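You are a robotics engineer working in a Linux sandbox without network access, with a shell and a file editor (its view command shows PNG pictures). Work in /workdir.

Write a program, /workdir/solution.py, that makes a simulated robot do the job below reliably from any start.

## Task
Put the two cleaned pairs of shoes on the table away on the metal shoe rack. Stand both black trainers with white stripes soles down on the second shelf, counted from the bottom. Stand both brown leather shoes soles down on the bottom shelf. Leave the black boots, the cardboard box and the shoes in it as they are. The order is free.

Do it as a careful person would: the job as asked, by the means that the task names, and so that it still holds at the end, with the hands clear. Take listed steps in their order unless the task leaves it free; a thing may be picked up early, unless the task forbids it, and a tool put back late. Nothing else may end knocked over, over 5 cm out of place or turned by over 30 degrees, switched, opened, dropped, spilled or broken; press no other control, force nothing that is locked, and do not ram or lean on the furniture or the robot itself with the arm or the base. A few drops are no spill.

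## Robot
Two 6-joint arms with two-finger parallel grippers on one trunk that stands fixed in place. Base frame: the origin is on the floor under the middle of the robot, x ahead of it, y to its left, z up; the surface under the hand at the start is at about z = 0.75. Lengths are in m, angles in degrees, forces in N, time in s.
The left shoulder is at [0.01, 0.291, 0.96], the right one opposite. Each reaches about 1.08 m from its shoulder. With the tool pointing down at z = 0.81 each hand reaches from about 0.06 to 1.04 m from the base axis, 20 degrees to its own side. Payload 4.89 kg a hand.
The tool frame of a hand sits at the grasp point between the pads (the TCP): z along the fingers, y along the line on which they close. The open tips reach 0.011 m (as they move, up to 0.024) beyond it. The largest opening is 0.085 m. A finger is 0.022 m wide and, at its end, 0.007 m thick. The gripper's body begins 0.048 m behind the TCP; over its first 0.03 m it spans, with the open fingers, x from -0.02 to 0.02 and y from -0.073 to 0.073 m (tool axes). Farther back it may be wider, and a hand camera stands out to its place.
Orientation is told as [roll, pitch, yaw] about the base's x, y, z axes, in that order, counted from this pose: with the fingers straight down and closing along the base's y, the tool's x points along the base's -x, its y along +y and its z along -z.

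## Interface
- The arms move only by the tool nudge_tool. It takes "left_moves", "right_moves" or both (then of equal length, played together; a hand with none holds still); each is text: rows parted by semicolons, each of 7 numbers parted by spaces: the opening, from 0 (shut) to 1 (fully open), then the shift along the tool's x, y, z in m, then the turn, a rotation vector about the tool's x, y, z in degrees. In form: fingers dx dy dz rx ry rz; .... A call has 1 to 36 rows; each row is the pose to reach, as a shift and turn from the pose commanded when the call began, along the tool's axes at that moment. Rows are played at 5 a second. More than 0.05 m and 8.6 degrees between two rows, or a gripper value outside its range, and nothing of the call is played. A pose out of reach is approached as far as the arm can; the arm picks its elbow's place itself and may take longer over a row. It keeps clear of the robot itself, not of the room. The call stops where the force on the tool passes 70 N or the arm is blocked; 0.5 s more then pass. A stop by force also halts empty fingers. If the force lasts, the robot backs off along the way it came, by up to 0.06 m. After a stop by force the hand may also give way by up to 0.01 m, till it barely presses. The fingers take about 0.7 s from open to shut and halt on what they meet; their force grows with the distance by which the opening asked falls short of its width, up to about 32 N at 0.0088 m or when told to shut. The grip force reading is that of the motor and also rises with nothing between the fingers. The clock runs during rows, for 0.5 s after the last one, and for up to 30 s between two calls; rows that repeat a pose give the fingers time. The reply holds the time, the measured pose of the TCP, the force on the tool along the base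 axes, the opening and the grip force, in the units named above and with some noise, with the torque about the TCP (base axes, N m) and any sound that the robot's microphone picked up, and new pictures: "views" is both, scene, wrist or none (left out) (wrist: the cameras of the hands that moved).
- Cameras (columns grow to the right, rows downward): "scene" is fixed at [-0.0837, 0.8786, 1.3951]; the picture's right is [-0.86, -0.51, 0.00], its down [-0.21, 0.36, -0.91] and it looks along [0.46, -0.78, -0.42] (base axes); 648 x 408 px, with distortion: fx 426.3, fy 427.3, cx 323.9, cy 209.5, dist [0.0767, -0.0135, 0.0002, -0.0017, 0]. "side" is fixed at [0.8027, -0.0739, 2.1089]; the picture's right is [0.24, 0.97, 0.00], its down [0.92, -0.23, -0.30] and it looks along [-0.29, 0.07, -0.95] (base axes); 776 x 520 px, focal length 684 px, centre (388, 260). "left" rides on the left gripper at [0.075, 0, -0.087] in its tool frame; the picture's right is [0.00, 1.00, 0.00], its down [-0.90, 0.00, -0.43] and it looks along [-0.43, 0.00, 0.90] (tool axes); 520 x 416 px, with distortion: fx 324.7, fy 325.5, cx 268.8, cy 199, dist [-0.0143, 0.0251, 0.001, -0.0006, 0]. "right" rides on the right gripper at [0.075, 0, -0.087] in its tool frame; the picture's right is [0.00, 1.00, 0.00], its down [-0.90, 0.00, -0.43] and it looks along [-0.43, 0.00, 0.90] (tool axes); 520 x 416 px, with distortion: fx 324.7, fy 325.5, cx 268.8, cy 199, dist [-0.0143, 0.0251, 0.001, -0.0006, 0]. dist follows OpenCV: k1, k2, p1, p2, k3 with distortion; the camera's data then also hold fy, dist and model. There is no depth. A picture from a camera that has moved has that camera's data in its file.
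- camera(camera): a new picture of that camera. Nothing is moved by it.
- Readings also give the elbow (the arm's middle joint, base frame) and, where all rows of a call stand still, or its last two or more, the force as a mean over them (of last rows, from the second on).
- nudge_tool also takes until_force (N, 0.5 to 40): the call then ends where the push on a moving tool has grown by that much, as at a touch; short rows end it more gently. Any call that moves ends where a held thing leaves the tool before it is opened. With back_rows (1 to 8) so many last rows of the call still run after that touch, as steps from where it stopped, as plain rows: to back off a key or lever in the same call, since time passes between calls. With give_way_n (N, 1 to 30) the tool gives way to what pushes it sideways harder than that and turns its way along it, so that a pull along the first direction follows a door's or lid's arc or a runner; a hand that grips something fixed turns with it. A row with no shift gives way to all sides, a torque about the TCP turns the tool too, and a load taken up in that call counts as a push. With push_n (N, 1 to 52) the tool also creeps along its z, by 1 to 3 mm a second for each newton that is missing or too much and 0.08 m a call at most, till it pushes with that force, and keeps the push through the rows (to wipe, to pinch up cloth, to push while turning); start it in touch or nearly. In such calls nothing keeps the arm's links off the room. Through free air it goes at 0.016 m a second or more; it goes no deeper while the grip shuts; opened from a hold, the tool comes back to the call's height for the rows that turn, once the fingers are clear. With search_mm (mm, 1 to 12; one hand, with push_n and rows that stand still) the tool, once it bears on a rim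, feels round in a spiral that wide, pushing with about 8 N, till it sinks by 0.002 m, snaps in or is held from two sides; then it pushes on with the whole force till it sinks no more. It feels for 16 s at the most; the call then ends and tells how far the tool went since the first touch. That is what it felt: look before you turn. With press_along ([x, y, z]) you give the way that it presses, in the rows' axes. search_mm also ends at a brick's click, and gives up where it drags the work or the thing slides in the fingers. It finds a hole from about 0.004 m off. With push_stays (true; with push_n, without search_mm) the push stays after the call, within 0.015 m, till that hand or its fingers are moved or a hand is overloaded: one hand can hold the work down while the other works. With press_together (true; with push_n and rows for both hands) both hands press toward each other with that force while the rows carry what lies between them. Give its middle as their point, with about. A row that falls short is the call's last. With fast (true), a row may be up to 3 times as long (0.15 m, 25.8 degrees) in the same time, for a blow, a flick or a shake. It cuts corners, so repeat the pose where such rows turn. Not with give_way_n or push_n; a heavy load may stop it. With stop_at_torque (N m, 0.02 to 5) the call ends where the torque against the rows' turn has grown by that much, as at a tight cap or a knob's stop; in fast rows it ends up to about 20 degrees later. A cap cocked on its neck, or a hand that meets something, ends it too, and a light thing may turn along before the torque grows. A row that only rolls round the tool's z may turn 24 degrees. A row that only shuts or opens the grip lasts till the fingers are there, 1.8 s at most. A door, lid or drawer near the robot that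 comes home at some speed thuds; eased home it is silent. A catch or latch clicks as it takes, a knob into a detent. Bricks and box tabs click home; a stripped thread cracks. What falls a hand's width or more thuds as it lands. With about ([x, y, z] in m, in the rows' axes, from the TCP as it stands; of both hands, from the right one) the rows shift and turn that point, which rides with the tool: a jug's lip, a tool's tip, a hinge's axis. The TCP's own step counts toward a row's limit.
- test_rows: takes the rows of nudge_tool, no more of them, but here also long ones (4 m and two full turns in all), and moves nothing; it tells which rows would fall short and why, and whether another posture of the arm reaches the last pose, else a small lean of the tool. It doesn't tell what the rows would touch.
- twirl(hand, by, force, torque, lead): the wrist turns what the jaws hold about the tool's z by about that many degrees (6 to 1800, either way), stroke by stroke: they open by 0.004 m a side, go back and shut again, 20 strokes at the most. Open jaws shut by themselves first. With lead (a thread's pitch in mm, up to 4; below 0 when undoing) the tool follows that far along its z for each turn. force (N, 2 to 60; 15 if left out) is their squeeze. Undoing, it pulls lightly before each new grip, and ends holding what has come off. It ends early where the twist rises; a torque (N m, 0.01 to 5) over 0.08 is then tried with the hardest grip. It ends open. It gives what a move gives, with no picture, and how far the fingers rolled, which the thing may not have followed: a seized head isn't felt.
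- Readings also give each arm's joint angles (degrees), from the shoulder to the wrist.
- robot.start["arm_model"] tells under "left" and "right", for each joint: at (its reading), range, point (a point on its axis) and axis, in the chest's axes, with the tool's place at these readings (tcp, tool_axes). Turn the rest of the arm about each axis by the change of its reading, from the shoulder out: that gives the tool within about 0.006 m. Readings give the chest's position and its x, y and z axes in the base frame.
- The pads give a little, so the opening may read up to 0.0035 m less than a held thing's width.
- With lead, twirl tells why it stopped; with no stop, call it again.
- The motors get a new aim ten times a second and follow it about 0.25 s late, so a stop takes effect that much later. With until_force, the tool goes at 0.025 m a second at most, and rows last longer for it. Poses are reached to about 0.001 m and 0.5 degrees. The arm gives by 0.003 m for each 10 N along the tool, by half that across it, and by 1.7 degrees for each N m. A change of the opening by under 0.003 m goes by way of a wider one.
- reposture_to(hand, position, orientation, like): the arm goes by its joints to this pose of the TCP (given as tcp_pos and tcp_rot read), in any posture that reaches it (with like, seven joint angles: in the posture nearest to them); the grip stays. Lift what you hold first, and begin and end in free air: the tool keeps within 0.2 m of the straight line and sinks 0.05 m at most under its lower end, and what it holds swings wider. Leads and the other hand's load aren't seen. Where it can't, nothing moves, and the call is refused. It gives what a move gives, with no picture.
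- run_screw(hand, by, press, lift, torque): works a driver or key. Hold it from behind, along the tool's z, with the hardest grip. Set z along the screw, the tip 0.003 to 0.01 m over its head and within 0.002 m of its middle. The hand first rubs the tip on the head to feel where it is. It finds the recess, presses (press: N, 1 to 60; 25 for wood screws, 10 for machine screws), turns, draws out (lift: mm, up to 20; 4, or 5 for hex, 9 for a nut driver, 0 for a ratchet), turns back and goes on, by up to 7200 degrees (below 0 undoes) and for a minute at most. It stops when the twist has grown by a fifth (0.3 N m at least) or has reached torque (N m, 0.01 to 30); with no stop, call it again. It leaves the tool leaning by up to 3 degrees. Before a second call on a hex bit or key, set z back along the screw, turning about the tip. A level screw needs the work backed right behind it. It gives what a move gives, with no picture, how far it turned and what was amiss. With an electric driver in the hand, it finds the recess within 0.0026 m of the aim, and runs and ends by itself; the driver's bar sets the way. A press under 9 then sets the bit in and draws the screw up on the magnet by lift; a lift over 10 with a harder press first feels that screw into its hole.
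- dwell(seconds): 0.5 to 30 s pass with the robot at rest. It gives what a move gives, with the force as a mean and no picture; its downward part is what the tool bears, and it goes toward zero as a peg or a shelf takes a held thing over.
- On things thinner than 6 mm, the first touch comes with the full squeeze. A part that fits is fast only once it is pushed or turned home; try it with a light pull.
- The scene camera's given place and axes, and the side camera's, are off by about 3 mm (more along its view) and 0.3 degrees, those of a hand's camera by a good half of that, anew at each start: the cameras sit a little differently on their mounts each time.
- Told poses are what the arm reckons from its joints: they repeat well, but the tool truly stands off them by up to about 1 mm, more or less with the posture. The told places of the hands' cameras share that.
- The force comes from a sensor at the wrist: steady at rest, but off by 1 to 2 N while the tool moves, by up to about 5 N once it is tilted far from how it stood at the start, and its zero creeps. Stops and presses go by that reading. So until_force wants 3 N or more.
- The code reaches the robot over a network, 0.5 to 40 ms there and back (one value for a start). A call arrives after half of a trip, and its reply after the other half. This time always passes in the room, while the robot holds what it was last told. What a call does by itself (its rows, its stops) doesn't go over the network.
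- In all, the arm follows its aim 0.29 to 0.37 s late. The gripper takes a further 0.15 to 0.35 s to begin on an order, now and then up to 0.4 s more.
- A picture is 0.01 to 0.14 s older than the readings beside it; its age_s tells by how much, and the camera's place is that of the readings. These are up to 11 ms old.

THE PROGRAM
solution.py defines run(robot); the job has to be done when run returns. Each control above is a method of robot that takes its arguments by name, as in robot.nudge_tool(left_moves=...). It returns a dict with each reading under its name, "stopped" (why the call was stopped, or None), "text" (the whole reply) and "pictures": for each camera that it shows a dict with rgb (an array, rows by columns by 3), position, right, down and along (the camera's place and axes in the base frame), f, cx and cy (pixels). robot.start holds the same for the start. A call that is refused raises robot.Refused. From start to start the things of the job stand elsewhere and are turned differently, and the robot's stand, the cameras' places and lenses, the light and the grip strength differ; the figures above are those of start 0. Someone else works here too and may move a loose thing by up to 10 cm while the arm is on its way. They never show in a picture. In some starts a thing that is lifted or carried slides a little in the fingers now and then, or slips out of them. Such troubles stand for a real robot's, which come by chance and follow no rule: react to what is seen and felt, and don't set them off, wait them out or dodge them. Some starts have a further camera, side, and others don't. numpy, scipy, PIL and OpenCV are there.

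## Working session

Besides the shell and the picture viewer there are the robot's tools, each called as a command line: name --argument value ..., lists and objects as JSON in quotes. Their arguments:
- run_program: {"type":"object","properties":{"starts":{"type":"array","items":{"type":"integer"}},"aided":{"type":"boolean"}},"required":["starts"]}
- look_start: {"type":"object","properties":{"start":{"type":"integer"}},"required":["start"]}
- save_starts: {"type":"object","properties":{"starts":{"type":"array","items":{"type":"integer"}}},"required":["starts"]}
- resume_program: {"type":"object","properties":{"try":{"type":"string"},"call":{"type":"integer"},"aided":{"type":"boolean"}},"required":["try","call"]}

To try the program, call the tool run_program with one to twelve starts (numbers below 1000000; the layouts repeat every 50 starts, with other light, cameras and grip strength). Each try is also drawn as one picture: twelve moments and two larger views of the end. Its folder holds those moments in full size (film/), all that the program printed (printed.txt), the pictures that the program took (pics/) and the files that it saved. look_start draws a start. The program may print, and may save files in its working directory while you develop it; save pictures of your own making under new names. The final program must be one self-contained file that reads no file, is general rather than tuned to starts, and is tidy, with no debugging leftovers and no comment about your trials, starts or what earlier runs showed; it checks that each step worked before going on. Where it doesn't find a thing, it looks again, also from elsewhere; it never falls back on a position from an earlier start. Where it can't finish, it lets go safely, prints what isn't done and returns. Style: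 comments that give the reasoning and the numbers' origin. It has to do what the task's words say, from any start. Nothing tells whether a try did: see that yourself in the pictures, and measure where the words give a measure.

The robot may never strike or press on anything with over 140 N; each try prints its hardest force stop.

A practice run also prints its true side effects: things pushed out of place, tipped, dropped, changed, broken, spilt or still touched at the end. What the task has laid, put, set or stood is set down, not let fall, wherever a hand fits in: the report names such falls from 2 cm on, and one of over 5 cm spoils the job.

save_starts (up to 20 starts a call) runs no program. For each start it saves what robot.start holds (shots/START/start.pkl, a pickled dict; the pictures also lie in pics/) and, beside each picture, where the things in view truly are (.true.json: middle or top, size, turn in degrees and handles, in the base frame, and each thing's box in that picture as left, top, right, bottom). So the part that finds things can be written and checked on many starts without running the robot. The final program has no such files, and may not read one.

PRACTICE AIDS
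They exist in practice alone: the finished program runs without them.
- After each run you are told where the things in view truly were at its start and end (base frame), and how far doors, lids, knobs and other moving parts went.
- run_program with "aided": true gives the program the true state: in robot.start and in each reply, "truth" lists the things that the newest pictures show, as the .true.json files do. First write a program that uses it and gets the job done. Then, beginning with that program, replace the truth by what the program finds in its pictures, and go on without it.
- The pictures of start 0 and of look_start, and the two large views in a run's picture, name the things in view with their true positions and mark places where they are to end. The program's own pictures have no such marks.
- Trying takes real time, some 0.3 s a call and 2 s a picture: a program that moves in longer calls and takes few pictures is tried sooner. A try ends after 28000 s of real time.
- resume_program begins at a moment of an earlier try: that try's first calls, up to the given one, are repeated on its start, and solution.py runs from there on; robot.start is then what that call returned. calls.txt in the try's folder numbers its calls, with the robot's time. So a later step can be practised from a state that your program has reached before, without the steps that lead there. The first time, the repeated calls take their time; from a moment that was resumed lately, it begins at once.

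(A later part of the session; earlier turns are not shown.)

```bash
cd /workdir && cat src/p3_see.py src/p4_find.py
```

```text
# --------------------------------------------------------------------------
# Pictures, and fitting a shoe's edges to them
# --------------------------------------------------------------------------

def sample(image, pixels):
    """Image values at pixel positions of shape (rows, columns, 2); zero outside the image."""
    return cv2.remap(image, pixels.astype(np.float32), None, cv2.INTER_LINEAR)


class View:
    """A picture with its lens distortion taken out, and the place it was taken from."""

    def __init__(self, picture):
        fx, fy = picture["f"], picture.get("fy", picture["f"])
        self.focal, self.centre = np.array([fx, fy]), np.array([picture["cx"], picture["cy"]])
        self.pose = frame(picture["position"], np.stack([picture[k] for k in ("right", "down", "along")], axis=1))
        self.eye = self.pose[:3, 3]
        self.size = picture["rgb"].shape[:2]
        lens = np.array([[fx, 0, picture["cx"]], [0, fy, picture["cy"]], [0, 0, 1]])
        maps = cv2.initUndistortRectifyMap(lens, np.array(picture.get("dist", np.zeros(5)), float), None,
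                                           lens, self.size[::-1], cv2.CV_32FC1)
        self.rgb = cv2.remap(np.ascontiguousarray(picture["rgb"]), *maps, cv2.INTER_LINEAR,
                             borderMode=cv2.BORDER_REPLICATE)
        # Logarithms turn brightness and colour cast into mere offsets; the 10 keeps the
        # grain of the darkest pixels down. Channels: lightness, redness, yellowness.
        red, green, blue = cv2.split(np.log(cv2.GaussianBlur(self.rgb.astype(np.float32), (0, 0), 0.7) + 10))
        self.tones = cv2.merge([(red + green + blue) / 3, cv2.GaussianBlur(red - green, (0, 0), 0.8),
                                cv2.GaussianBlur(green - blue, (0, 0), 0.8)])
        self.clear = np.zeros(self.size, np.uint8)      # 1 where nothing known hides the scene
        self.clear[3:-3, 3:-3] = 1

    def project(self, points):
        local = (points - self.eye) @ self.pose[:3, :3]
        depth = np.maximum(local[..., 2:], 1e-3)
        return local[..., :2] / depth * self.focal + self.centre, depth[..., 0]

    def back_project(self, pixels, depth):
        flat = (pixels - self.centre) / self.focal
        return place(self.pose, np.column_stack([flat, np.ones(len(flat))]) * depth[:, None])

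    def hide(self, balls):
        """Blank out what the robot covers; balls are rows of x, y, z and radius."""
        pixels, depth = self.project(balls[:, :3])
        for pixel, z, radius in zip(pixels, depth, balls[:, 3]):
            if z > 1.5 * radius and np.abs(pixel).max() < 2000:
                cv2.circle(self.clear, tuple(int(v) for v in pixel), int(self.focal[0] * (radius + 0.003) / z), 0, -1)

    def render(self, shape, pose):
        """Which quad of the shape shows at each pixel (-1: none), painted from back to front."""
        pixels, depth = self.project(place(pose, shape.quads))
        facing = np.einsum("ij,ij->i", shape.normals, place(inverse(pose), self.eye) - shape.centres) > 0
        shown = np.flatnonzero(facing & (depth.min(axis=1) > 0.02))
        index = np.full(self.size, -1, np.int32)
        corners = np.round(pixels * 16).astype(np.int32)
        for i in shown[np.argsort(-depth[shown].mean(axis=1))]:
            cv2.fillConvexPoly(index, corners[i], int(i), shift=4)
        return index

    def clear_of(self, shoes, target):
        """The clear mask less those shoes that stand nearer than the target point."""
        clear = self.clear.copy()
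        for shoe in shoes:
            if np.linalg.norm(shoe.middle - self.eye) < np.linalg.norm(target - self.eye):
                clear[self.render(shoe.shape, shoe.pose) >= 0] = 0
        return clear


def model_edges(view, shape, pose, clear):
    """Points on the outline and between parts: pixel, outward normal, sign of the step, quad."""
    index = view.render(shape, pose)
    tone = np.where(index >= 0, TONE[shape.kind][shape.parts[index]], 0).astype(np.uint8)
    found = [np.zeros((0, 6))]
    for rank in range(1, tone.max() + 1):
        for line in cv2.findContours((tone >= rank).astype(np.uint8), cv2.RETR_LIST, cv2.CHAIN_APPROX_NONE)[0]:
            line = line[:, 0]
            if len(line) < 20:
                continue
            tangent = unit(gaussian_filter1d(line.astype(float), 3, axis=0, order=1, mode="wrap"))
            normal = np.column_stack([-tangent[:, 1], tangent[:, 0]])
            beyond = np.clip(np.round(line + 2 * normal).astype(int), 0, np.array(view.size[::-1]) - 1)
            beyond = tone[beyond[:, 1], beyond[:, 0]]
            # The background may be lighter or darker, so the outline has no sign.
            keep = (clear[line[:, 1], line[:, 0]] > 0) & (beyond == rank - 1)
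            rows = np.column_stack([line, normal, np.full(len(line), rank > 1), index[line[:, 1], line[:, 0]]])
            found.append(rows[keep])
    found = np.vstack(found)
    found = found[::max(2, len(found) // 260)]
    return found[:, :2], found[:, 2:4], -found[:, 4], found[:, 5].astype(int)


def picture_edges(view, pixels, normals, signs, reach):
    """The five clearest steps across each model edge: their offsets in pixels and strengths (0 to 1)."""
    offsets = np.arange(-reach - 2, reach + 3)
    line = pixels[:, None] + offsets[:, None] * normals[:, None]
    sideways = 1.5 * np.column_stack([-normals[:, 1], normals[:, 0]])[:, None]
    profile = sum(sample(view.tones, line + k * sideways) for k in (-1, 0, 1)) / 3
    step = profile[:, 2:] - profile[:, :-2]
    size = np.where(signs[:, None] == 0, np.linalg.norm(step * (1, 2, 1.5), axis=2), signs[:, None] * step[..., 0])
    before, here, after = size[:, :-2], size[:, 1:-1], size[:, 2:]
    peaks = np.where((here > before) & (here >= after) & (sample(view.clear, line[:, 2:-2]) > 0), here, 0)
    where = offsets[2:-2] + (before - after) / (2 * np.minimum(before - 2 * here + after, -1e-6))
    best = np.argsort(-peaks, axis=1)[:, :5]
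    peaks = np.maximum(np.take_along_axis(peaks, best, 1), 0)
    # A step of 12 % counts half: wood grain stays below that, a shoe's edge lies above.
    return np.take_along_axis(where, best, 1), peaks ** 2 / (peaks ** 2 + 0.12 ** 2)


def edge_terms(views, clears, shoe, reach):
    """For all views: how each edge point moves with the pose, and the steps found near it, in m."""
    terms = []
    for view, clear in zip(views, clears):
        pixels, normals, signs, quads = model_edges(view, shoe.shape, shoe.pose, clear)
        if len(pixels) < 10:
            continue
        depth = view.project(place(shoe.pose, shoe.shape.centres[quads]))[1]
        points = view.back_project(pixels, depth)
        scale = depth / view.focal[0]
        slant = -np.sum(normals * (pixels - view.centre) / view.focal, axis=1)
        push = np.column_stack([normals, slant]) @ view.pose[:3, :3].T
        where, strength = picture_edges(view, pixels, normals, signs, int(np.clip(reach / np.median(scale), 4, 45)))
        # An edge is good to 1.2 pixels, and to the 1.2 mm that the shape tables are good to.
        terms.append((np.hstack([push, np.cross(points - shoe.middle, push)]), where * scale[:, None], strength,
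                      np.hypot(1.2 * scale, 0.0012)))
    return [np.concatenate(column) for column in zip(*terms)]


def agreement(moved, where, strength, blur):
    return strength * np.exp(-0.5 * ((where - moved[..., None]) / blur[:, None]) ** 2)


ON_LEVEL = np.array([1, 1, 0, 0, 0, 9.0])       # a shoe that stands may slide and turn;
IN_AIR = np.array([1, 1, 1, 9.0, 9.0, 9.0])     # 9 rad per m moves its ends as far as its middle


def fit_shoe(views, shoe, reach, freedom=ON_LEVEL, others=()):
    """Move the shoe by up to about reach so that its edges lie on those in the pictures."""
    clears = [view.clear_of(others, shoe.middle) for view in views]
    shoe = Shoe(shoe.shape, shoe.pose)
    random = np.random.default_rng(0)
    for spread in (reach / 2, reach / 5, 0.001):
        terms = edge_terms(views, clears, shoe, 2.5 * spread + 0.005)
        if not terms:
            return shoe
        slope, where, strength, fine = terms
        slope = slope * freedom
        # Random tries get past the wrong edges; reweighted least squares then settles on the right ones.
        tries = np.vstack([np.zeros(6), random.normal(0, spread, (400 if spread > 0.001 else 0, 6))])
        blur = np.hypot(fine, spread / 3)
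        scores = agreement(tries @ slope.T, where, strength, blur).max(axis=2).mean(axis=1)
        settled = []
        for move in tries[np.argsort(-scores)[:4]]:
            for width in np.geomspace(spread / 3, 0.0003, 8):
                blur = np.hypot(fine, width)
                pull = agreement(slope @ move, where, strength, blur)
                pull /= (pull.sum(axis=1, keepdims=True) + 0.3) * blur[:, None] ** 2
                # Neighbouring points err alike, so 20 of them count as one against the expected spread.
                normal = slope.T @ (slope * pull.sum(axis=1)[:, None]) + 20 * np.eye(6) / max(spread, 0.003) ** 2
                move = np.linalg.solve(normal, slope.T @ (pull * where).sum(axis=1))
            settled.append((agreement(slope @ move, where, strength, fine).max(axis=1).mean(), move * freedom))
        match, move = max(settled, key=lambda entry: entry[0])
        about = frame(shoe.middle + move[:3], Rotation.from_rotvec(move[3:]).as_matrix())
        shoe = Shoe(shoe.shape, about @ shift(*-shoe.middle) @ shoe.pose, match)
    return shoe


# --------------------------------------------------------------------------
# Finding the rack
# --------------------------------------------------------------------------

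# The rack's frame lies on the floor under the middle of its shelves, x into the rack.
# All sizes were measured in pictures.
SHELF_TOPS = TABLE + 0.121 + 0.175 * np.arange(4)
SHELF_OF = {"leather": SHELF_TOPS[0], "trainer": SHELF_TOPS[1]}
RODS, ROD_RADIUS = np.array([-0.12, -0.04, 0.04, 0.12]), 0.005
POST_X, POST_Y = 0.135, 0.325
SHELF_FRONT, SHELF_HALF_WIDTH = -0.15, 0.305
TABLE_X, TABLE_Y = (-0.557, 0.16), (-0.34, 0.875)


def rack_tubes():
    """Points on the axes of the bright tubes, and the tubes' directions; the joints are black and left out."""
    rods = [(x, y, top - ROD_RADIUS) for x in RODS for y in np.linspace(-0.28, 0.28, 9) for top in SHELF_TOPS[:3]]
    posts = [(x, y, top + z) for x in (-POST_X, POST_X) for y in (-POST_Y, POST_Y)
             for top in SHELF_TOPS[:3] for z in np.linspace(-0.11, -0.04, 4)]
    return np.array(rods + posts), np.array([(0, 1, 0)] * len(rods) + [(0, 0, 1)] * len(posts))


def tube_scores(views, placements, blur):
    """For rows of x, y and yaw: the share of rod and of post points that show lighter than both their sides."""
    points, directions = rack_tubes()
    turns = Rotation.from_euler("z", placements[:, 2:], degrees=True).as_matrix()
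    world = np.einsum("nij,kj->nki", turns, points) + (placements * (1, 1, 0))[:, None]
    lighter, seen = 0, 0
    for view in views:
        # Steel stands out best in red, against both the turquoise wall and the dark table.
        red = cv2.GaussianBlur(np.log(view.rgb[..., 0] + np.float32(10)), (0, 0), blur)
        aside = 1.9 * ROD_RADIUS * unit(np.cross(directions, world - view.eye))
        pixels = [view.project(world + k * aside)[0] for k in (-1, -0.3, 0.3, 1)]
        before, near, far, after = (sample(red, at) for at in pixels)
        clear = sample(view.clear, pixels[0]) * sample(view.clear, pixels[-1])
        lighter = lighter + clear * np.tanh(np.maximum(np.minimum(near - before, far - after), 0) / 0.25)
        seen = seen + clear
    is_rod = directions[:, 1] > 0
    return np.stack([lighter[:, part].sum(axis=1) / (seen[:, part].sum(axis=1) + 10) for part in (is_rod, ~is_rod)])


def find_rack(views, near=None):
    """The rack's pose and the lesser of its two scores: a grid over all that the arms reach, then ever finer."""
    best = np.array([0.95, 0.0, 0.0] if near is None else [*near[:2, 3], yaw_of(near)])
    grids = [((0.3, 0.24, 0), (76, 61, 1), 1.5), ((0.012, 0.012, 5), (9, 9, 11), 1.0),
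             ((0.004, 0.004, 0.8), (9, 9, 5), 0.7)]
    for spans, counts, blur in grids[near is not None:]:
        grid = best + list(itertools.product(*(np.linspace(-span, span, n) for span, n in zip(spans, counts))))
        scores = tube_scores(views, grid, blur)
        winner = scores.sum(axis=0).argmax()
        best = grid[winner]
    return standing(best[0], best[1], 0, best[2]), scores[:, winner].min()


# --------------------------------------------------------------------------
# Finding shoes on the table
# --------------------------------------------------------------------------

# Lightness, redness and yellowness of each part against the table's, and their spreads;
# measured in pictures from above.
WOOD = (0, 0, 0, 0.12, 0.035, 0.022)
LOOKS = {"trainer": {UPPER: (-0.7, -0.08, -0.09, 0.35, 0.05, 0.04), SOLE: (0.3, 0.08, 0.14, 0.45, 0.07, 0.07),
                     COLLAR: (0.1, -0.01, -0.02, 0.5, 0.05, 0.03), INSIDE: (-1.15, -0.03, -0.07, 0.4, 0.05, 0.04),
                     LACING: (-0.85, -0.07, -0.09, 0.3, 0.05, 0.03), TREAD: (0.1, 0.08, 0.12, 0.6, 0.1, 0.1)},
         "leather": {UPPER: (-0.35, 0.07, 0.03, 0.25, 0.09, 0.04), SOLE: (-0.5, 0.03, 0, 0.3, 0.07, 0.04),
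                     COLLAR: (-0.45, 0.11, 0.04, 0.3, 0.06, 0.04), INSIDE: (-1.05, 0.12, 0.06, 0.3, 0.06, 0.05),
                     LACING: (-0.85, 0.07, 0.01, 0.3, 0.04, 0.04), TREAD: (-0.5, 0.03, 0, 0.4, 0.1, 0.06)}}
CELL, LAYER = 0.006, 0.015
SEARCH_X, SEARCH_Y = np.arange(-0.72, 0.0, CELL), np.arange(-0.5, 0.74, CELL)
BORDER = 26         # cells: half a shoe's length
GOOD_MATCH = 0.45   # a shoe's outline scores 0.5 to 0.7, one laid over anything else 0.4 at most


def likelihood(tones, look):
    """Logarithm of a bell with wide tails, so that a highlight or a shadow does little harm."""
    return -np.log(look[3:]).sum() - 3.5 * np.log1p((((tones - look[:3]) / look[3:]) ** 2).sum(axis=-1) / 4)


def table_grid(rack, height):
    return place(rack, np.stack(np.meshgrid(SEARCH_X, SEARCH_Y, [height], indexing="ij"), axis=-1)[:, :, 0])


def against_wood(view, rack):
    """The picture's tones less those that the bare table has about there, or None if it doesn't show the table."""
    pixels = view.project(table_grid(rack, TABLE)[BORDER + 4:-BORDER, BORDER + 4:-2 * BORDER])[0]
    shown = sample(view.clear, pixels) > 0
    if shown.sum() < 200:
        return None
    wood = np.median(sample(view.tones, pixels)[shown], axis=0)
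    small = cv2.resize(view.tones, None, fx=0.25, fy=0.25, interpolation=cv2.INTER_AREA)
    local = wood
    for lighter in (0.15, 0.03):        # shoes and shadows are darker than the wood, so start from the light side
        weight = np.exp(-0.5 * (((small - local - (lighter, 0, 0)) / (0.2, 0.05, 0.03)) ** 2).sum(axis=2))[..., None]
        sums = cv2.GaussianBlur(np.dstack([weight * (small - wood), weight]), (0, 0), 9)
        local = wood + sums[..., :3] / (sums[..., 3:] + 0.01)
    return view.tones - cv2.resize(local, view.size[::-1]).astype(np.float32)


def evidence(views, rack):
    """For each kind, part and layer above the table: a map of how much more it looks like that part than not."""
    layers = TABLE + LAYER * np.arange(9)
    sums = {kind: np.zeros((TREAD + 1, len(layers), len(SEARCH_X), len(SEARCH_Y)), np.float32) for kind in LOOKS}
    seen = np.zeros((len(layers), len(SEARCH_X), len(SEARCH_Y)), np.float32)
    for view in views:
        tones = against_wood(view, rack)
        if tones is None:
            continue
        pixels = [view.project(table_grid(rack, height))[0] for height in layers]
        clear = np.array([sample(view.clear, at) for at in pixels])
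        seen += clear
        # What is neither wood nor shoe, like the floor or the box, may have any colour.
        other = np.logaddexp(likelihood(tones, WOOD), 2.0)
        for kind, looks in LOOKS.items():
            for part, look in looks.items():
                odds = np.clip(likelihood(tones, look) - other, -2, 2).astype(np.float32)
                sums[kind][part] += clear * np.array([sample(odds, at) for at in pixels])
    return {kind: total / (seen + 0.3) for kind, total in sums.items()}


def likely_places(maps, rack, shape, attitude, count):
    """The best few poses of a shoe lying in this attitude: its upper side is slid over the maps at every yaw."""
    weights = shape.areas * (shape.normals @ attitude[2, :3] - 0.2)
    upward = weights > 0
    weights, parts = weights[upward] / weights[upward].sum(), shape.parts[upward]
    yaws = np.arange(0, 360, 6)
    size = np.array(maps.shape[2:]) - 2 * BORDER
    scores = np.zeros((len(yaws), *size), np.float32)
    for score, yaw in zip(scores, yaws):
        points = place(turn("z", yaw) @ attitude, shape.centres[upward])
        cells = np.round(points / (CELL, CELL, LAYER)).astype(int) + (BORDER, BORDER, 0)
        for (i, j, layer), part, weight in zip(cells, parts, weights):
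            score += weight * maps[part, min(layer, maps.shape[1] - 1), i:i + size[0], j:j + size[1]]
    peaks = np.argwhere(scores == maximum_filter(scores, (9, 11, 11), mode=("wrap", "nearest", "nearest")))
    peaks = peaks[np.argsort(-scores[tuple(peaks.T)])[:count]]
    return [(scores[k, i, j], rack @ standing(SEARCH_X[i + BORDER], SEARCH_Y[j + BORDER], TABLE, yaws[k]) @ attitude)
            for k, i, j in peaks]


def overlap(a, b, least=0.05):
    """Whether two shoes would take up the same room; their middle lines can't come nearer than 5 cm."""
    line = np.outer(np.linspace(-0.09, 0.09, 10), (1, 0, 0)) + (0, 0, 0.04)
    return np.linalg.norm(place(a.pose, line)[:, None] - place(b.pose, line), axis=2).min() < least


def resting(shape, rotation):
    """The shoe turned like this about its middle, with its lowest point on the table."""
    pose = rotation @ shift(z=-shape.height / 2)
    return shift(z=-place(pose, shape.quads)[..., 2].min()) @ pose


# A shoe that has fallen may lie on either side, which is at 103 degrees, or be propped up on another.
FALLEN = [turn("x", 103), turn("x", -103), turn("x", 35), turn("x", -35), turn("y", 22), turn("y", -22)]


def guess_standing(views, rack, maps, kind, others):
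    for colour, pose in likely_places(maps[kind], rack, SHAPES[kind, 1], np.eye(4), 5):
        fits = [fit_shoe(views, Shoe(SHAPES[kind, foot], pose), 0.02, others=others) for foot in (1, -1)]
        yield colour, max(fits, key=lambda shoe: shoe.match)


def guess_fallen(views, rack, maps, kind, others):
    for rotation in FALLEN:
        places = likely_places(maps[kind], rack, SHAPES[kind, 1], resting(SHAPES[kind, 1], rotation), 5)
        free = [(colour, pose) for colour, pose in places
                if not any(overlap(Shoe(SHAPES[kind, 1], pose), other, 0.02) for other in others)]
        for colour, pose in free[:2]:
            shoe = Shoe(SHAPES[kind, 1], pose)
            for reach in (0.04, 0.025):
                shoe = fit_shoe(views, shoe, reach, IN_AIR, others)
            fits = [fit_shoe(views, Shoe(SHAPES[kind, foot], shoe.pose), 0.015, IN_AIR, others) for foot in (1, -1)]
            yield colour, max(fits, key=lambda shoe: shoe.match)


def find_shoes(views, rack, known):
    """Those of the two pairs that are on the table, besides the known ones."""
    maps = evidence(views, rack)
    found = []
    for guess in (guess_standing, guess_fallen, guess_standing):    # a fallen shoe may hide part of a standing one
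        guesses = [each for kind in missing_kinds(known + found) for each in guess(views, rack, maps, kind, known + found)]
        for colour, shoe in sorted(guesses, key=lambda each: -each[0] - 5 * each[1].match):
            if shoe.match > GOOD_MATCH and colour > 0.3 and shoe.kind in missing_kinds(known + found):
                if not any(overlap(shoe, other) for other in known + found):
                    found.append(shoe)
    return found


def missing_kinds(shoes):
    return [kind for kind in SECTIONS if sum(shoe.kind == kind for shoe in shoes) < 2]


def find_again(views, shoe, others):
    """A shoe on a shelf, looked for where it was left and then up to 10 cm around; None if it isn't there."""
    for offsets in ([(0, 0)], list(itertools.product((-0.04, 0, 0.04), np.arange(-0.09, 0.1, 0.03)))):
        fits = [fit_shoe(views, Shoe(shoe.shape, shift(*offset) @ shoe.pose), 0.015, others=others)
                for offset in offsets]
        fits = [fit for fit in fits if fit.match > GOOD_MATCH and not any(overlap(fit, other) for other in others)]
        if fits:
            return max(fits, key=lambda fit: fit.match)
    return None
```

```bash
cd /workdir && cat src/p5_room.py src/p6_drive.py
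```

```text
# --------------------------------------------------------------------------
# The arms as balls, the room as boxes, and routes between them
# --------------------------------------------------------------------------

# From robot.start["arm_model"], for the right arm; the left one is its mirror image.
SHOULDER = np.array([0.06, -0.42, 0.96])
UPPER_ARM, FOREARM, WRIST_OFFSET, WRIST_LINK, WRIST_TO_TCP = 0.425, 0.392, 0.134, 0.1, 0.242
# The joints' ranges, narrowed by some degrees and kept away from a stretched elbow or wrist.
JOINT_RANGE = np.array([[-120, 120], [-80, 100], [15, 162], [-55, 262], [22, 158], [-171, 171]])
CAMERA = np.array([0.075, 0, -0.087])           # in the tool frame, as given
CAMERA_AXIS = np.array([-0.43, 0, 0.903])
FULL_OPENING = 0.085
ARM_MARGIN, HAND_MARGIN = 0.015, 0.006


def hand_balls(opening):
    """The gripper in its tool frame (x, y, z, radius), traced from a picture taken by the other hand."""
    half = opening * FULL_OPENING / 2
    side = [(0, half + 0.007, z, 0.012) for z in (0.011, -0.002, -0.015)]
    side += [(0, half + 0.016, -0.034, 0.02), (0, 0.032 + 0.75 * half, -0.048, 0.017),
             (0, 0.043 + half / 2, -0.068, 0.019), (0, 0.018, -0.095, 0.028)]
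    middle = [(0, 0, -0.068, 0.022), (0, 0, -0.125, 0.04), (0, 0, -0.165, 0.04),
              (-0.043, 0, -0.092, 0.017), (-0.043, 0, -0.113, 0.017),       # the box on its back
              (0.082, 0, -0.098, 0.022), (0.05, 0, -0.115, 0.012)]          # the camera and its stalk
    return np.vstack([side, np.array(side) * (1, -1, 1, 1), middle])


def carried(poses, balls):
    """Balls given in the tool frame, for each of the tool's poses."""
    centres = np.einsum("nij,kj->nki", poses[:, :3, :3], balls[:, :3]) + poses[:, None, :3, 3]
    return np.concatenate([centres, np.broadcast_to(balls[:, 3:], centres.shape[:2] + (1,))], axis=2)


def posture(hand, poses):
    """Joint angles (NaN if out of reach) and the arm's balls, in the elbow-up posture that it starts in."""
    mirror = np.array([1, -1 if hand == "left" else 1, 1])
    across, along = poses[:, :3, 0] * mirror, poses[:, :3, 2] * mirror
    wrist = poses[:, :3, 3] * mirror - WRIST_TO_TCP * along - SHOULDER
    up = np.array([0, 0, 1.0])
    with np.errstate(invalid="ignore"):
        pan = np.arctan2(wrist[:, 1], wrist[:, 0]) - np.arcsin(WRIST_OFFSET / np.hypot(wrist[:, 0], wrist[:, 1]))
        ahead = np.column_stack([np.cos(pan), np.sin(pan), 0 * pan])
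        inward = np.cross(up, ahead)
        link = unit(np.cross(along, inward))
        bend = wrist - WRIST_LINK * link
        out, height = np.sum(bend * ahead, axis=1), bend[:, 2]
        elbow = np.arccos((out ** 2 + height ** 2 - UPPER_ARM ** 2 - FOREARM ** 2) / (2 * UPPER_ARM * FOREARM))
        lift = np.arctan2(out, height) - np.arctan2(FOREARM * np.sin(elbow), UPPER_ARM + FOREARM * np.cos(elbow))
        joints = np.degrees(np.column_stack([
            pan, lift, elbow, lift + elbow + np.arctan2(link[:, 2], np.sum(link * ahead, axis=1)),
            np.arccos(np.sum(along * inward, axis=1)),
            np.arctan2(np.sum(np.cross(across, link) * along, axis=1), -np.sum(link * across, axis=1))]))
    knee = UPPER_ARM * (np.sin(lift)[:, None] * ahead + np.cos(lift)[:, None] * up)
    base = 0 * wrist
    tubes = [(base - 0.08 * up, base + 0.07 * inward, 0.07, 2),                     # from, to, radius, balls
             (base + 0.138 * inward, knee + 0.138 * inward, 0.06, 7),
             (knee + 0.07 * inward, knee, 0.06, 2),
             (knee, bend - WRIST_OFFSET * inward, 0.045, 8),
             (bend - 0.15 * inward, bend, 0.043, 4),
             (bend - 0.02 * link, wrist, 0.043, 3),
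             (wrist - 0.02 * along, wrist + 0.04 * along, 0.043, 2)]
    balls = [np.column_stack([(a + (b - a) * t + SHOULDER) * mirror, np.full(len(a), radius)])
             for a, b, radius, count in tubes for t in np.linspace(0, 1, count)]
    return joints, np.stack(balls, axis=1)


INNER_ARM = 16      # so many of the arm's balls lie far enough from the hand to be hit by it


def boxes(*rows):
    """Rows of x, y and z ranges as lower and upper corners."""
    return np.array(rows, float).reshape(-1, 3, 2).transpose(0, 2, 1)


# What stands about the rack, in the rack's frame.
FURNITURE = boxes(
    (*TABLE_X, *TABLE_Y, 0, TABLE),
    (-2, 2, -1, -0.6, 0, 3), (0.16, 1, -2, 2, 0, 3),                                # the walls
    *[(-0.126, 0.126, -0.32, 0.32, top - 2 * ROD_RADIUS, top) for top in SHELF_TOPS],
    (-0.147, 0.147, 0.305, 0.342, TABLE, 1.55), (-0.147, 0.147, -0.342, -0.305, TABLE, 1.55),
    (-0.2, 0.16, -0.6, -0.34, 0.95, 1.2),                                           # a charger's lead
    (-0.16, 0.15, -0.3, -0.05, SHELF_TOPS[2], SHELF_TOPS[3]),                       # the boots
    (-0.25, 0.16, 0.357, 0.75, TABLE, 0.95), (-0.24, 0.16, 0.378, 0.75, 0.95, 1.042),       # the box
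    (-0.308, -0.24, 0.42, 0.73, 0.865, 0.95), (-0.27, -0.24, 0.4, 0.73, 0.95, 1.042),       # its front flap
    (-0.5, -0.4, 0.52, 0.86, TABLE, 0.83))                                          # the brushes
STAND = boxes((-0.12, 0.17, -0.56, 0.56, 0, 0.79), (-0.13, -0.05, -0.04, 0.04, 0.8, 1.7),
              (-0.15, 0.05, -0.1, 0.1, 1.55, 1.85))


def box_distance(balls, pose, corners):
    """Least room between each pose's balls and some boxes that are given in a frame."""
    local = place(inverse(pose), balls[..., :3])[..., None, :]
    beyond = np.maximum(corners[:, 0] - local, local - corners[:, 1])
    distance = np.linalg.norm(np.maximum(beyond, 0), axis=-1) + np.minimum(beyond.max(axis=-1), 0)
    return (distance.min(axis=-1) - balls[..., 3]).min(axis=-1)


def ball_distance(a, b):
    apart = np.linalg.norm(a[:, :, None, :3] - b[:, None, :, :3], axis=-1)
    return (apart - a[:, :, None, 3] - b[:, None, :, 3]).min(axis=(1, 2))


def load_balls(shape, in_tool, swing=0.09):
    """A held shoe in the tool frame; it may hang askew by 5 degrees (0.09 rad) about the fingers."""
    points = place(in_tool, shape.hull)
    return np.column_stack([points, 0.004 + swing * np.linalg.norm(points, axis=1)])


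def heading_of(pose):
    return np.degrees(np.arctan2(-pose[0, 1], pose[1, 1]))


def blend(a, b, shares, pivot, spin=None):
    """Poses from a to b. The pivot goes straight and the turn about the vertical is kept
    apart from the tilt, so a level shoe stays level; spin tells which way round."""
    if spin is None:
        spin = wrap(heading_of(b) - heading_of(a))
    shares = np.asarray(shares)[:, None]
    rest = Rotation.from_matrix((turn("z", -spin) @ b)[:3, :3] @ a[:3, :3].T).as_rotvec()
    rotations = (Rotation.from_rotvec(shares * (0, 0, np.radians(spin))) * Rotation.from_rotvec(shares * rest))
    poses = np.tile(np.eye(4), (len(shares), 1, 1))
    poses[:, :3, :3] = rotations.as_matrix() @ a[:3, :3]
    poses[:, :3, 3] = place(a, pivot) * (1 - shares) + place(b, pivot) * shares - poses[:, :3, :3] @ pivot
    return poses


@dataclass
class Leg:
    """One straight piece of a route."""
    start: np.ndarray
    end: np.ndarray
    pivot: tuple = (0.0, 0.0, 0.0)
    spin: float = None

    def at(self, shares):
        return blend(self.start, self.end, shares, np.array(self.pivot), self.spin)

    def extent(self):
        """Length of the TCP's way, and the angle turned."""
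        poses = self.at(np.linspace(0, 1, 7))
        return np.sum([gap(a, b) for a, b in zip(poses, poses[1:])], axis=0)

    def poses(self, step=0.025, angle=6.0):
        length, turned = self.extent()
        return self.at(np.linspace(0, 1, int(max(length / step, turned / angle)) + 2))


@dataclass
class Space:
    """What one arm has to keep clear of."""
    hand: str
    rack: np.ndarray
    shoes: list
    other_arm: np.ndarray
    opening: float

    def things_distance(self, balls):
        room = np.minimum(box_distance(balls, self.rack, FURNITURE), box_distance(balls, np.eye(4), STAND))
        for shoe in self.shoes:
            room = np.minimum(room, box_distance(balls, shoe.pose, shoe.shape.boxes))
        return room

    def room(self, poses, load=None):
        """Least room beyond the margins over a run of poses; below zero they won't do."""
        poses = np.reshape(poses, (-1, 4, 4))
        joints, arm = posture(self.hand, poses)
        within = np.all((joints > JOINT_RANGE[:, 0]) & (joints < JOINT_RANGE[:, 1]))
        if not within or np.abs(np.diff(joints, axis=0)).max(initial=0) > 25:
            return -1.0
        held = hand_balls(self.opening) + (0, 0, 0, HAND_MARGIN)
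        held = carried(poses, held if load is None else np.vstack([held, load]))
        moving = np.concatenate([arm[:, 3:] + (0, 0, 0, ARM_MARGIN), held], axis=1)
        # The robot keeps clear of itself and would stop short, so its own parts get a wider berth.
        return min(self.things_distance(moving).min(), ball_distance(held, arm[:, :INNER_ARM]).min() - 0.015,
                   ball_distance(moving, self.other_arm[None]).min() - 0.025)

    def clear_above(self, tool, load):
        """The lowest pose straight above this one at which the load is clear of everything, or None."""
        for height in (0.04, 0.07, 0.1, 0.13, 0.16):
            raised = shift(z=height) @ tool
            if self.room(raised) < 0:
                return None
            if self.room(raised, load) >= 0:
                return raised
        return None

    def route(self, start, goal, load=None, tries=60):
        """Legs from start to goal, or None. Straight if it can be, else up and over, else by random detours."""
        pivot = np.array([0, 0, -0.12]) if load is None else load[:, :3].mean(axis=0)
        at_start, at_goal = self.room(start, load), self.room(goal, load)
        if at_goal < 0:
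            return None
        short = wrap(heading_of(goal) - heading_of(start))
        spins = [short, short - np.copysign(360, short)] if abs(short) > 50 else [short]
        random = np.random.default_rng(0)
        best, best_cost = None, np.inf
        for attempt in range(tries):
            spin = spins[attempt % len(spins)]
            stage = attempt // len(spins)
            stops = [(start, 0.0), (goal, 1.0)]
            if stage > 0:
                rise = 0.04 * (stage - 1) if stage < 6 else random.uniform(0, 0.25)
                level = max(start[2, 3], goal[2, 3]) + rise
                stops[1:1] = [(shift(z=level - start[2, 3]) @ start, 0.0), (shift(z=level - goal[2, 3]) @ goal, 1.0)]
            if stage >= 6:
                share = random.choice([0, 0.5, 1])
                middle = blend(stops[1][0], stops[2][0], [share], pivot, spin)[0]
                where = start[:3, 3] + (goal[:3, 3] - start[:3, 3]) * random.uniform(0, 1) - middle[:3, 3]
                aside = shift(where[0] + random.uniform(-0.2, 0.1), where[1] + random.uniform(-0.2, 0.2))
                stops[2:2] = [(aside @ middle, share)]
                stops = [stop for i, stop in enumerate(stops) if i not in (1, 3) or random.random() < 0.6]
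            legs = [Leg(a, b, pivot, spin * (v - u)) for (a, u), (b, v) in zip(stops, stops[1:])
                    if u != v or gap(a, b)[0] > 0.001]
            cost = sum(leg.extent() @ (1, 0.001) + 0.03 for leg in legs)
            for i, leg in enumerate(legs):
                if cost >= best_cost:
                    break
                poses = leg.poses()
                room = self.room(poses, load)
                if room < (min(0, max(at_start, -0.1) - 0.002) if i == 0 else 0):
                    cost = np.inf
                # A little detour for more room is worth it, and so is keeping a shoe over the table.
                cost += 10 * max(0, min(0.025, at_start, at_goal) - room)
                if load is not None:
                    middles = place(inverse(self.rack), poses[:, :3, :3] @ pivot + poses[:, :3, 3])
                    cost += 5 * max(0, TABLE_X[0] + 0.06 - middles[:, 0].min())
            if cost < best_cost:
                best, best_cost = legs, cost
            if best is not None and (stage >= 16 or best_cost < 1.1 * Leg(start, goal).extent() @ (1, 0.001) + 0.1):
                break
        return best


# --------------------------------------------------------------------------
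# Driving the robot
# --------------------------------------------------------------------------

class Setback(Exception):
    """A step didn't work; the job takes a new look and plans again."""


class Arms:
    """Moves given as poses in the base frame, and the newest readings."""

    def __init__(self, robot):
        self.robot = robot
        self.readings = robot.start
        self.opening = {hand: 1.0 for hand in HANDS}

    def pose(self, hand):
        rotation = Rotation.from_euler("xyz", self.readings[f"{hand}_tcp_rot"], degrees=True).as_matrix()
        return frame(self.readings[f"{hand}_tcp_pos"], rotation) @ FINGERS_DOWN

    def width(self, hand):
        return self.readings[f"{hand}_opening"]

    def balls(self, hand):
        pose = self.pose(hand)[None]
        gripper = carried(pose, hand_balls(self.width(hand) / FULL_OPENING))
        return np.vstack([np.nan_to_num(posture(hand, pose)[1][0]), gripper[0]])

    def view(self, camera):
        view = View(self.robot.camera(camera=camera)["pictures"][camera])
        for hand in HANDS:
            view.hide(self.balls(hand))
        return view

    def play(self, hand, poses, **options):
        """One call through these poses; tells why it stopped early, if it did."""
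        here = inverse(self.pose(hand))
        rows = []
        for pose in poses:
            step = here @ pose
            numbers = (self.opening[hand], *step[:3, 3], *Rotation.from_matrix(step[:3, :3]).as_rotvec(degrees=True))
            rows.append(" ".join(f"{number:.5f}" for number in numbers))
        try:
            self.readings = self.robot.nudge_tool(**{f"{hand}_moves": "; ".join(rows)}, **options)
        except self.robot.Refused as refusal:
            raise Setback(f"a move was refused: {refusal}") from None
        return self.readings["stopped"]

    def set_fingers(self, hand, opening):
        self.opening[hand] = opening
        self.play(hand, [self.pose(hand)])

    def follow(self, hand, legs, step=0.04, angle=7.0):
        """Run legs through free air, easing in and out of each so that no corner is cut and no load jerked."""
        for leg in legs:
            leg = Leg(self.pose(hand), leg.end, leg.pivot, leg.spin)
            if leg.spin is not None:
                leg.spin += wrap(heading_of(leg.end) - heading_of(leg.start) - leg.spin)
            length, turned = leg.extent()
            if length < 0.002 and turned < 1.5:
                continue
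            rows = int(1.6 * max(length / step, turned / angle)) + 2    # easing makes the middle 1.57 times as fast
            calls = -(-rows // 36)
            rows = -(-rows // calls)
            eased = (1 - np.cos(np.pi * np.arange(1, rows + 1) / rows)) / 2
            for call in range(calls):
                stopped = self.play(hand, leg.at((call + eased) / calls))
                if stopped:
                    raise Setback(f"the {hand} arm was stopped: {stopped}")
            distance, twist = gap(self.pose(hand), leg.end)
            if distance > 0.012 or twist > 4:
                raise Setback(f"the {hand} hand fell short by {distance:.3f} m and {twist:.0f} degrees")

    def move(self, hand, goal, step=0.04):
        self.follow(hand, [Leg(self.pose(hand), goal)], step)

    def feel(self, hand, goal, force, step=0.004):
        """Go slowly toward the goal until something pushes back; tells how far from it the hand ends."""
        start = self.pose(hand)
        length, turned = gap(start, goal)
        rows = int(np.clip(max(length / step, turned / 2), 2, 36))
        self.play(hand, Leg(start, goal).at(np.arange(1, rows + 1) / rows), until_force=force)
        return gap(self.pose(hand), goal)[0]
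```

```bash
cd /workdir && cat src/p7_plan.py src/p8_site.py
```

```text
# --------------------------------------------------------------------------
# Choosing what to do next
# --------------------------------------------------------------------------

# The fingers pinch one side of the collar. The weight hangs 6 cm ahead of them and would
# turn the shoe in the pads, so each grip sits where the heel then bears against the finger.
# Rows: TCP in the shoe's frame (x, y, z), the tool's pitch, the wall's angle to the shoe's axis, and how
# far the tool leans inward with the wall. A deep grip can't lean much: a knuckle would meet the far rim.
# Only the first, flat grip fits under the shelf above; the steeper ones need less room behind the heel.
GRIPS = {"trainer": [(-0.068, 0.029, 0.087, 44, -4, 3), (-0.100, 0.028, 0.089, 10, 2, 6),
                     (-0.105, 0.028, 0.089, 0, 4, 6)],
         "leather": [(-0.062, 0.028, 0.060, 45, -4, 1), (-0.072, 0.028, 0.055, 20, -4, 2),
                     (-0.088, 0.027, 0.060, 4, 0, 4)]}
PINCH_OPENING = 0.34    # 29 mm: the inner finger then runs down the middle of the 45 mm opening
APPROACH = 0.1          # from here the fingertips clear the heel and the camera sees the opening
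PAIR_SPACING = 0.165    # leaves room for the gripper's knuckles beside the first shoe
# Heels jut out from a shelf and are in the gripper's way underneath. The boots stand on the
# right, so the trainers go to the left, and the leather shoes to the right again.
PAIR_MIDDLES = {"trainer": (0.11, 0.13), "leather": (-0.125, -0.06, 0, 0.06, 0.12)}
PARKED = {"left": tool_pose((0.2, 0.72, 1.28), 45), "right": tool_pose((0.30, -0.36, 1.30), 0)}


def grips_of(kind, flat_only=False):
    """Tool poses in the shoe's frame; a steep hand may also turn its camera toward the toe."""
    poses = []
    for x, y, z, pitch, angle, lean in GRIPS[kind][:1 if flat_only else None]:
        for side in (1, -1):
            pose = tool_pose((x, side * y, z), side * angle, pitch, side * lean)
            poses += [pose] if pitch > 10 else [pose, pose @ turn("z", 180)]
    return poses


def backed(pose, distance=APPROACH):
    return pose @ shift(z=-distance)


def looking(target, heading, elevation, distance):
    """Tool pose whose camera sees the target 8 degrees off its axis, on the side away from the fingers."""
    aside = np.degrees(np.arcsin(-CAMERA_AXIS[0])) - 8
    pose = tool_pose((0, 0, 0), heading, 90 - aside - elevation)
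    sight = np.array([-np.sin(np.radians(aside)), 0, np.cos(np.radians(aside))])
    return shift(*target) @ pose @ shift(*-(CAMERA + distance * sight))


def insertion(rack, shape, depth, y):
    """The shoe's poses on its way onto its shelf: in front of the rack, nearly in, just above the rods.

    It goes in high and toe up, as far as the 16 cm between two shelves allow, because a
    shoe only ever sags in the fingers. It comes down as the gripper nears the rod above."""
    top = SHELF_OF[shape.kind]
    high = min(0.04, 0.148 - shape.height)
    return [rack @ shift(x, y, top + z) @ turn("y", -toe_up) for x, z, toe_up in (
        (RODS[0] - 0.045 - shape.length / 2, high + 0.004, 3), (depth - 0.04, high, 2), (depth, 0.006, 0))]


@dataclass
class Plan:
    hand: str
    shoe: Shoe
    grip: np.ndarray        # the tool in the shoe's frame
    goal: np.ndarray        # where the shoe is to stand
    on_rack: bool

    def __post_init__(self):
        self.origin = self.shoe.pose


class Planner:
    def __init__(self, rack, shoes):
        self.rack, self.shoes = rack, shoes

    def space(self, hand, without=None, opening=PINCH_OPENING):
        parked = PARKED[OTHER[hand]][None]
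        other = np.vstack([posture(OTHER[hand], parked)[1][0], carried(parked, hand_balls(1.0))[0]])
        return Space(hand, self.rack, [shoe for shoe in self.shoes if shoe is not without], other, opening)

    def reach_room(self, hand, shoe, grip, pose=None):
        """Room for the hand on its last stretch to a grip, the shoe being where it is or at pose."""
        tool = (shoe.pose if pose is None else pose) @ grip
        return self.space(hand, shoe).room(Leg(backed(tool), tool).at([0, 0.35, 0.7, 1]))

    def clear_above(self, hand, shoe, pose, grip):
        """The lowest tool pose straight above a grip at which the held shoe is clear of everything."""
        return self.space(hand, shoe).clear_above(pose @ grip, load_balls(shoe.shape, inverse(grip)))

    def slots(self, kind):
        """Places along the shelf, best first: a pair stands side by side."""
        mates = [place(inverse(self.rack), shoe.middle)[1] for shoe in self.shoes
                 if shoe.kind == kind and shelf_under(self.rack, shoe) == SHELF_OF[kind]]
        if mates:
            wanted = [mates[0] + side * (PAIR_SPACING + more) for more in (0, -0.02, 0.04, 0.1) for side in (1, -1)]
        else:
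            wanted = [middle + side * PAIR_SPACING / 2 for middle in PAIR_MIDDLES[kind] for side in (1, -1)]
        return [y for y in wanted if abs(y) < SHELF_HALF_WIDTH - 0.085]

    def way_in(self, hand, shoe, grip, y):
        """How deep this grip can set the shoe into the rack at y, or None.

        The gripper meets the front rod of the shelf above before the shoe is fully in."""
        space = self.space(hand, shoe)
        for depth in np.arange(-0.04, -0.062, -0.005):       # farther out, the front rod would miss the heel
            tools = [pose @ grip for pose in insertion(self.rack, shoe.shape, depth, y)]
            down = shift(z=-0.006) @ tools[-1]
            path = np.concatenate([Leg(a, b).poses() for a, b in zip(tools, tools[1:])]
                                  + [Leg(down, backed(down)).poses()])
            if space.room(path) >= 0:
                sole = carried(path, load_balls(shoe.shape, inverse(grip), swing=0.02))
                beside = [box_distance(sole, other.pose, other.shape.boxes).min() for other in space.shoes]
                return depth if min(beside, default=1) > 0 else None
        return None

    def to_rack(self, shoe, pose=None, shunned=()):
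        """A plan that takes the shoe straight to its shelf, from where it is or from pose."""
        pose = shoe.pose if pose is None else pose
        options = [(self.reach_room(hand, shoe, grip, pose), hand, grip)
                   for hand in HANDS for grip in grips_of(shoe.kind, flat_only=True)]
        options = [option for option in options if option[0] >= 0]
        options.sort(key=lambda option: (was_tried(shunned, shoe, *option[1:]), -min(option[0], 0.02),
                                         (option[1] == "left") != (pose[1, 3] > 0)))
        for _, hand, grip in options:
            raised = self.clear_above(hand, shoe, pose, grip)
            for y in self.slots(shoe.kind) if raised is not None else ():
                depth = self.way_in(hand, shoe, grip, y)
                if depth is None:
                    continue
                entry = insertion(self.rack, shoe.shape, depth, y)[0] @ grip
                if self.space(hand, shoe).route(raised, entry, load_balls(shoe.shape, inverse(grip)), tries=16):
                    return Plan(hand, shoe, grip, self.rack @ shift(depth, y, SHELF_OF[shoe.kind]), True)
        return None

    def free_spots(self, shoe):
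        """Places on the table, toe toward the rack, that the shoe fits in; near and straight ones first."""
        spots = []
        outline = np.column_stack([shoe.shape.hull, np.full(len(shoe.shape.hull), 0.025)])
        others = self.space("left", shoe)
        for x, y, yaw in itertools.product((-0.305, -0.345, -0.385), np.arange(-0.24, 0.37, 0.04),
                                           (0, 20, -20, 40, -40, 60, -60)):
            pose = self.rack @ standing(x, y, TABLE, yaw)
            # Lifted by its own margin, so that the table top doesn't count as being in the way.
            if others.things_distance(carried((shift(z=0.027) @ pose)[None], outline))[0] >= 0:
                if place(inverse(self.rack) @ pose, shoe.shape.hull)[:, 1].min() > TABLE_Y[0] + 0.02:
                    spots.append((np.linalg.norm(pose[:2, 3] - shoe.pose[:2, 3]) + 0.003 * abs(yaw), pose))
        return [pose for _, pose in sorted(spots, key=lambda spot: spot[0])]

    def to_table(self, shoe, shunned=()):
        """A plan that turns the shoe and sets it down where the flat grip has room."""
        options = [(self.reach_room(hand, shoe, grip), hand, grip) for hand in HANDS for grip in grips_of(shoe.kind)]
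        options = [(room, hand, grip, self.clear_above(hand, shoe, shoe.pose, grip))
                   for room, hand, grip in options if room >= 0]
        options = [option for option in options if option[3] is not None]
        options.sort(key=lambda option: (was_tried(shunned, shoe, *option[1:3]), -min(option[0], 0.015),
                                         (option[1] == "left") != (shoe.pose[1, 3] > 0)))
        routes = 0
        for spot in self.free_spots(shoe) if options else ():
            if max(self.reach_room(hand, shoe, grip, spot)
                   for hand in HANDS for grip in grips_of(shoe.kind, flat_only=True)) < 0.012:
                continue
            for _, hand, grip, raised in options:
                above = self.reach_room(hand, shoe, grip, spot) >= 0 and self.clear_above(hand, shoe, spot, grip)
                if not isinstance(above, np.ndarray):
                    continue
                routes += 1
                if routes > 60:
                    return None
                if self.space(hand, shoe).route(raised, above, load_balls(shoe.shape, inverse(grip)), tries=16):
                    if self.to_rack(shoe, spot):
                        return Plan(hand, shoe, grip, spot, False)
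                    break
        return None

    def next_plan(self, shunned=()):
        """Shoes that can go straight in go first, which also makes room to turn the others."""
        waiting = [shoe for shoe in self.shoes if not is_put_away(self.rack, shoe)]
        waiting.sort(key=lambda shoe: shoe.pose[0, 3])
        for make in (self.to_rack, self.to_table):
            for shoe in waiting:
                plan = make(shoe, shunned=shunned)
                if plan:
                    return plan
        return None


def was_tried(plans, shoe, hand, grip):
    """How often this grip has already failed on a shoe at about this place."""
    return sum(plan.hand == hand and np.allclose(plan.grip, grip) and gap(plan.origin, shoe.pose)[0] < 0.02
               for plan in plans)


def shelf_under(rack, shoe):
    """Height of the shelf that the shoe is on, or None."""
    x, y, z = place(inverse(rack), shoe.middle)
    below = [top for top in SHELF_TOPS if top < z]
    return below[-1] if below and x > RODS[0] and abs(y) < SHELF_HALF_WIDTH else None


def is_put_away(rack, shoe):
    return shelf_under(rack, shoe) == SHELF_OF[shoe.kind] and tilt_of(shoe.pose) < 15


# --------------------------------------------------------------------------
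# Getting about and looking
# --------------------------------------------------------------------------

class Site:
    """Where the rack and the shoes are known to be, and the moves of empty hands among them."""

    def __init__(self, robot):
        self.arms = Arms(robot)
        self.rack = shift(x=0.76)       # until it is found, keep off all the room that it could take up
        self.shoes = []
        self.views = []                 # the newest pictures of the table

    def space(self, hand, without=None):
        return Space(hand, self.rack, [shoe for shoe in self.shoes if shoe is not without],
                     self.arms.balls(OTHER[hand]), self.arms.opening[hand])

    def try_travel(self, hand, goal, opening=1.0):
        """Take the empty hand to the goal if there is a free way."""
        space = self.space(hand)
        space.opening = max(space.opening, opening)
        legs = space.route(self.arms.pose(hand), goal)
        if legs is None:
            return False
        self.arms.opening[hand] = opening
        self.arms.follow(hand, legs)
        return True

    def travel(self, hand, goal, opening=1.0):
        if not self.try_travel(hand, goal, opening):
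            raise Setback(f"there is no free way for the {hand} hand")

    def park(self, hand):
        self.travel(hand, PARKED[hand])

    def look(self, hand, target, sights):
        """A list with one picture of the target, from the first free one of (heading, elevation, distance)."""
        for sight in sights:
            if self.try_travel(hand, looking(target, *sight)):
                return [self.arms.view(hand)]
        return []

    def table_views(self, elevations=(86, 80, 72)):
        """Four pictures from above that overlap, so that each shoe shows whole and from two sides."""
        sights = [(0, elevation, distance) for elevation in elevations for distance in (0.58, 0.5)]
        views = []
        for hand, x, y in (("left", -0.45, 0.33), ("right", -0.45, -0.02),
                           ("right", -0.33, -0.2), ("left", -0.31, 0.15)):
            views += self.look(hand, place(self.rack, (x, y, TABLE)), sights)
        return views

    def shelf_views(self, shoes, elevations):
        """Two pictures of some shoes on a shelf, one from either side of their heels."""
        target = np.mean([shoe.middle for shoe in shoes], axis=0)
        hand = "left" if target[1] > 0 else "right"
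        self.park(OTHER[hand])
        views = []
        for side in (1, -1):
            views += self.look(hand, target, [(side * heading, elevation, distance) for heading in (20, 10)
                                              for elevation in elevations for distance in (0.46, 0.4)])
        return views

    def locate_rack(self):
        """Tells whether the rack was found. In its true place it scores 0.2 or more, elsewhere under 0.1."""
        for y, z, pitch in ((0.2, 1.2, 38), (0.15, 1.28, 30), (0.25, 1.15, 48)):
            for hand, side in zip(HANDS, (1, -1)):
                self.travel(hand, tool_pose((0.38, side * y, z), 0, pitch))
            rack, score = find_rack([self.arms.view(hand) for hand in HANDS])
            if score > 0.13:
                self.rack = rack
                # Pictures from above tell its distance better, but alone they could mistake one rod for the next.
                rack, score = find_rack(self.table_views(), near=rack)
                if score > 0.13:
                    self.rack = rack
                return True
        return False

    def check_shelves(self):
        """Look for the shoes that were left on the shelves; those that aren't seen there get a match of 0."""
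        shelved = [shoe for shoe in self.shoes if shelf_under(self.rack, shoe)]
        for shoe in shelved:
            shoe.match = 0.0
        for elevations, kind in itertools.product(((24, 30), (36, 16)), SECTIONS):
            unseen = [shoe for shoe in shelved if shoe.kind == kind and not shoe.match]
            views = self.shelf_views(unseen, elevations) if unseen else []
            for shoe in unseen:
                found = find_again(views, shoe, [other for other in shelved if other is not shoe])
                if found:
                    shoe.pose, shoe.match = found.pose, found.match
        return shelved

    def survey(self):
        """Find all four shoes anew: somebody may have moved one, or one may have fallen."""
        shelved = self.check_shelves()
        seen = [shoe for shoe in shelved if shoe.match]
        found, self.views = [], []
        for elevations in ((86, 80, 72), (64, 56)):
            if missing_kinds(seen + found):
                self.views += self.table_views(elevations)
                found = find_shoes(self.views, self.rack, seen)
        self.shoes = seen + found
        # One that shows nowhere else may still be on its shelf, so its place stays taken.
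        for shoe in shelved:
            if not shoe.match and shoe.kind in missing_kinds(self.shoes):
                self.shoes.append(shoe)
```

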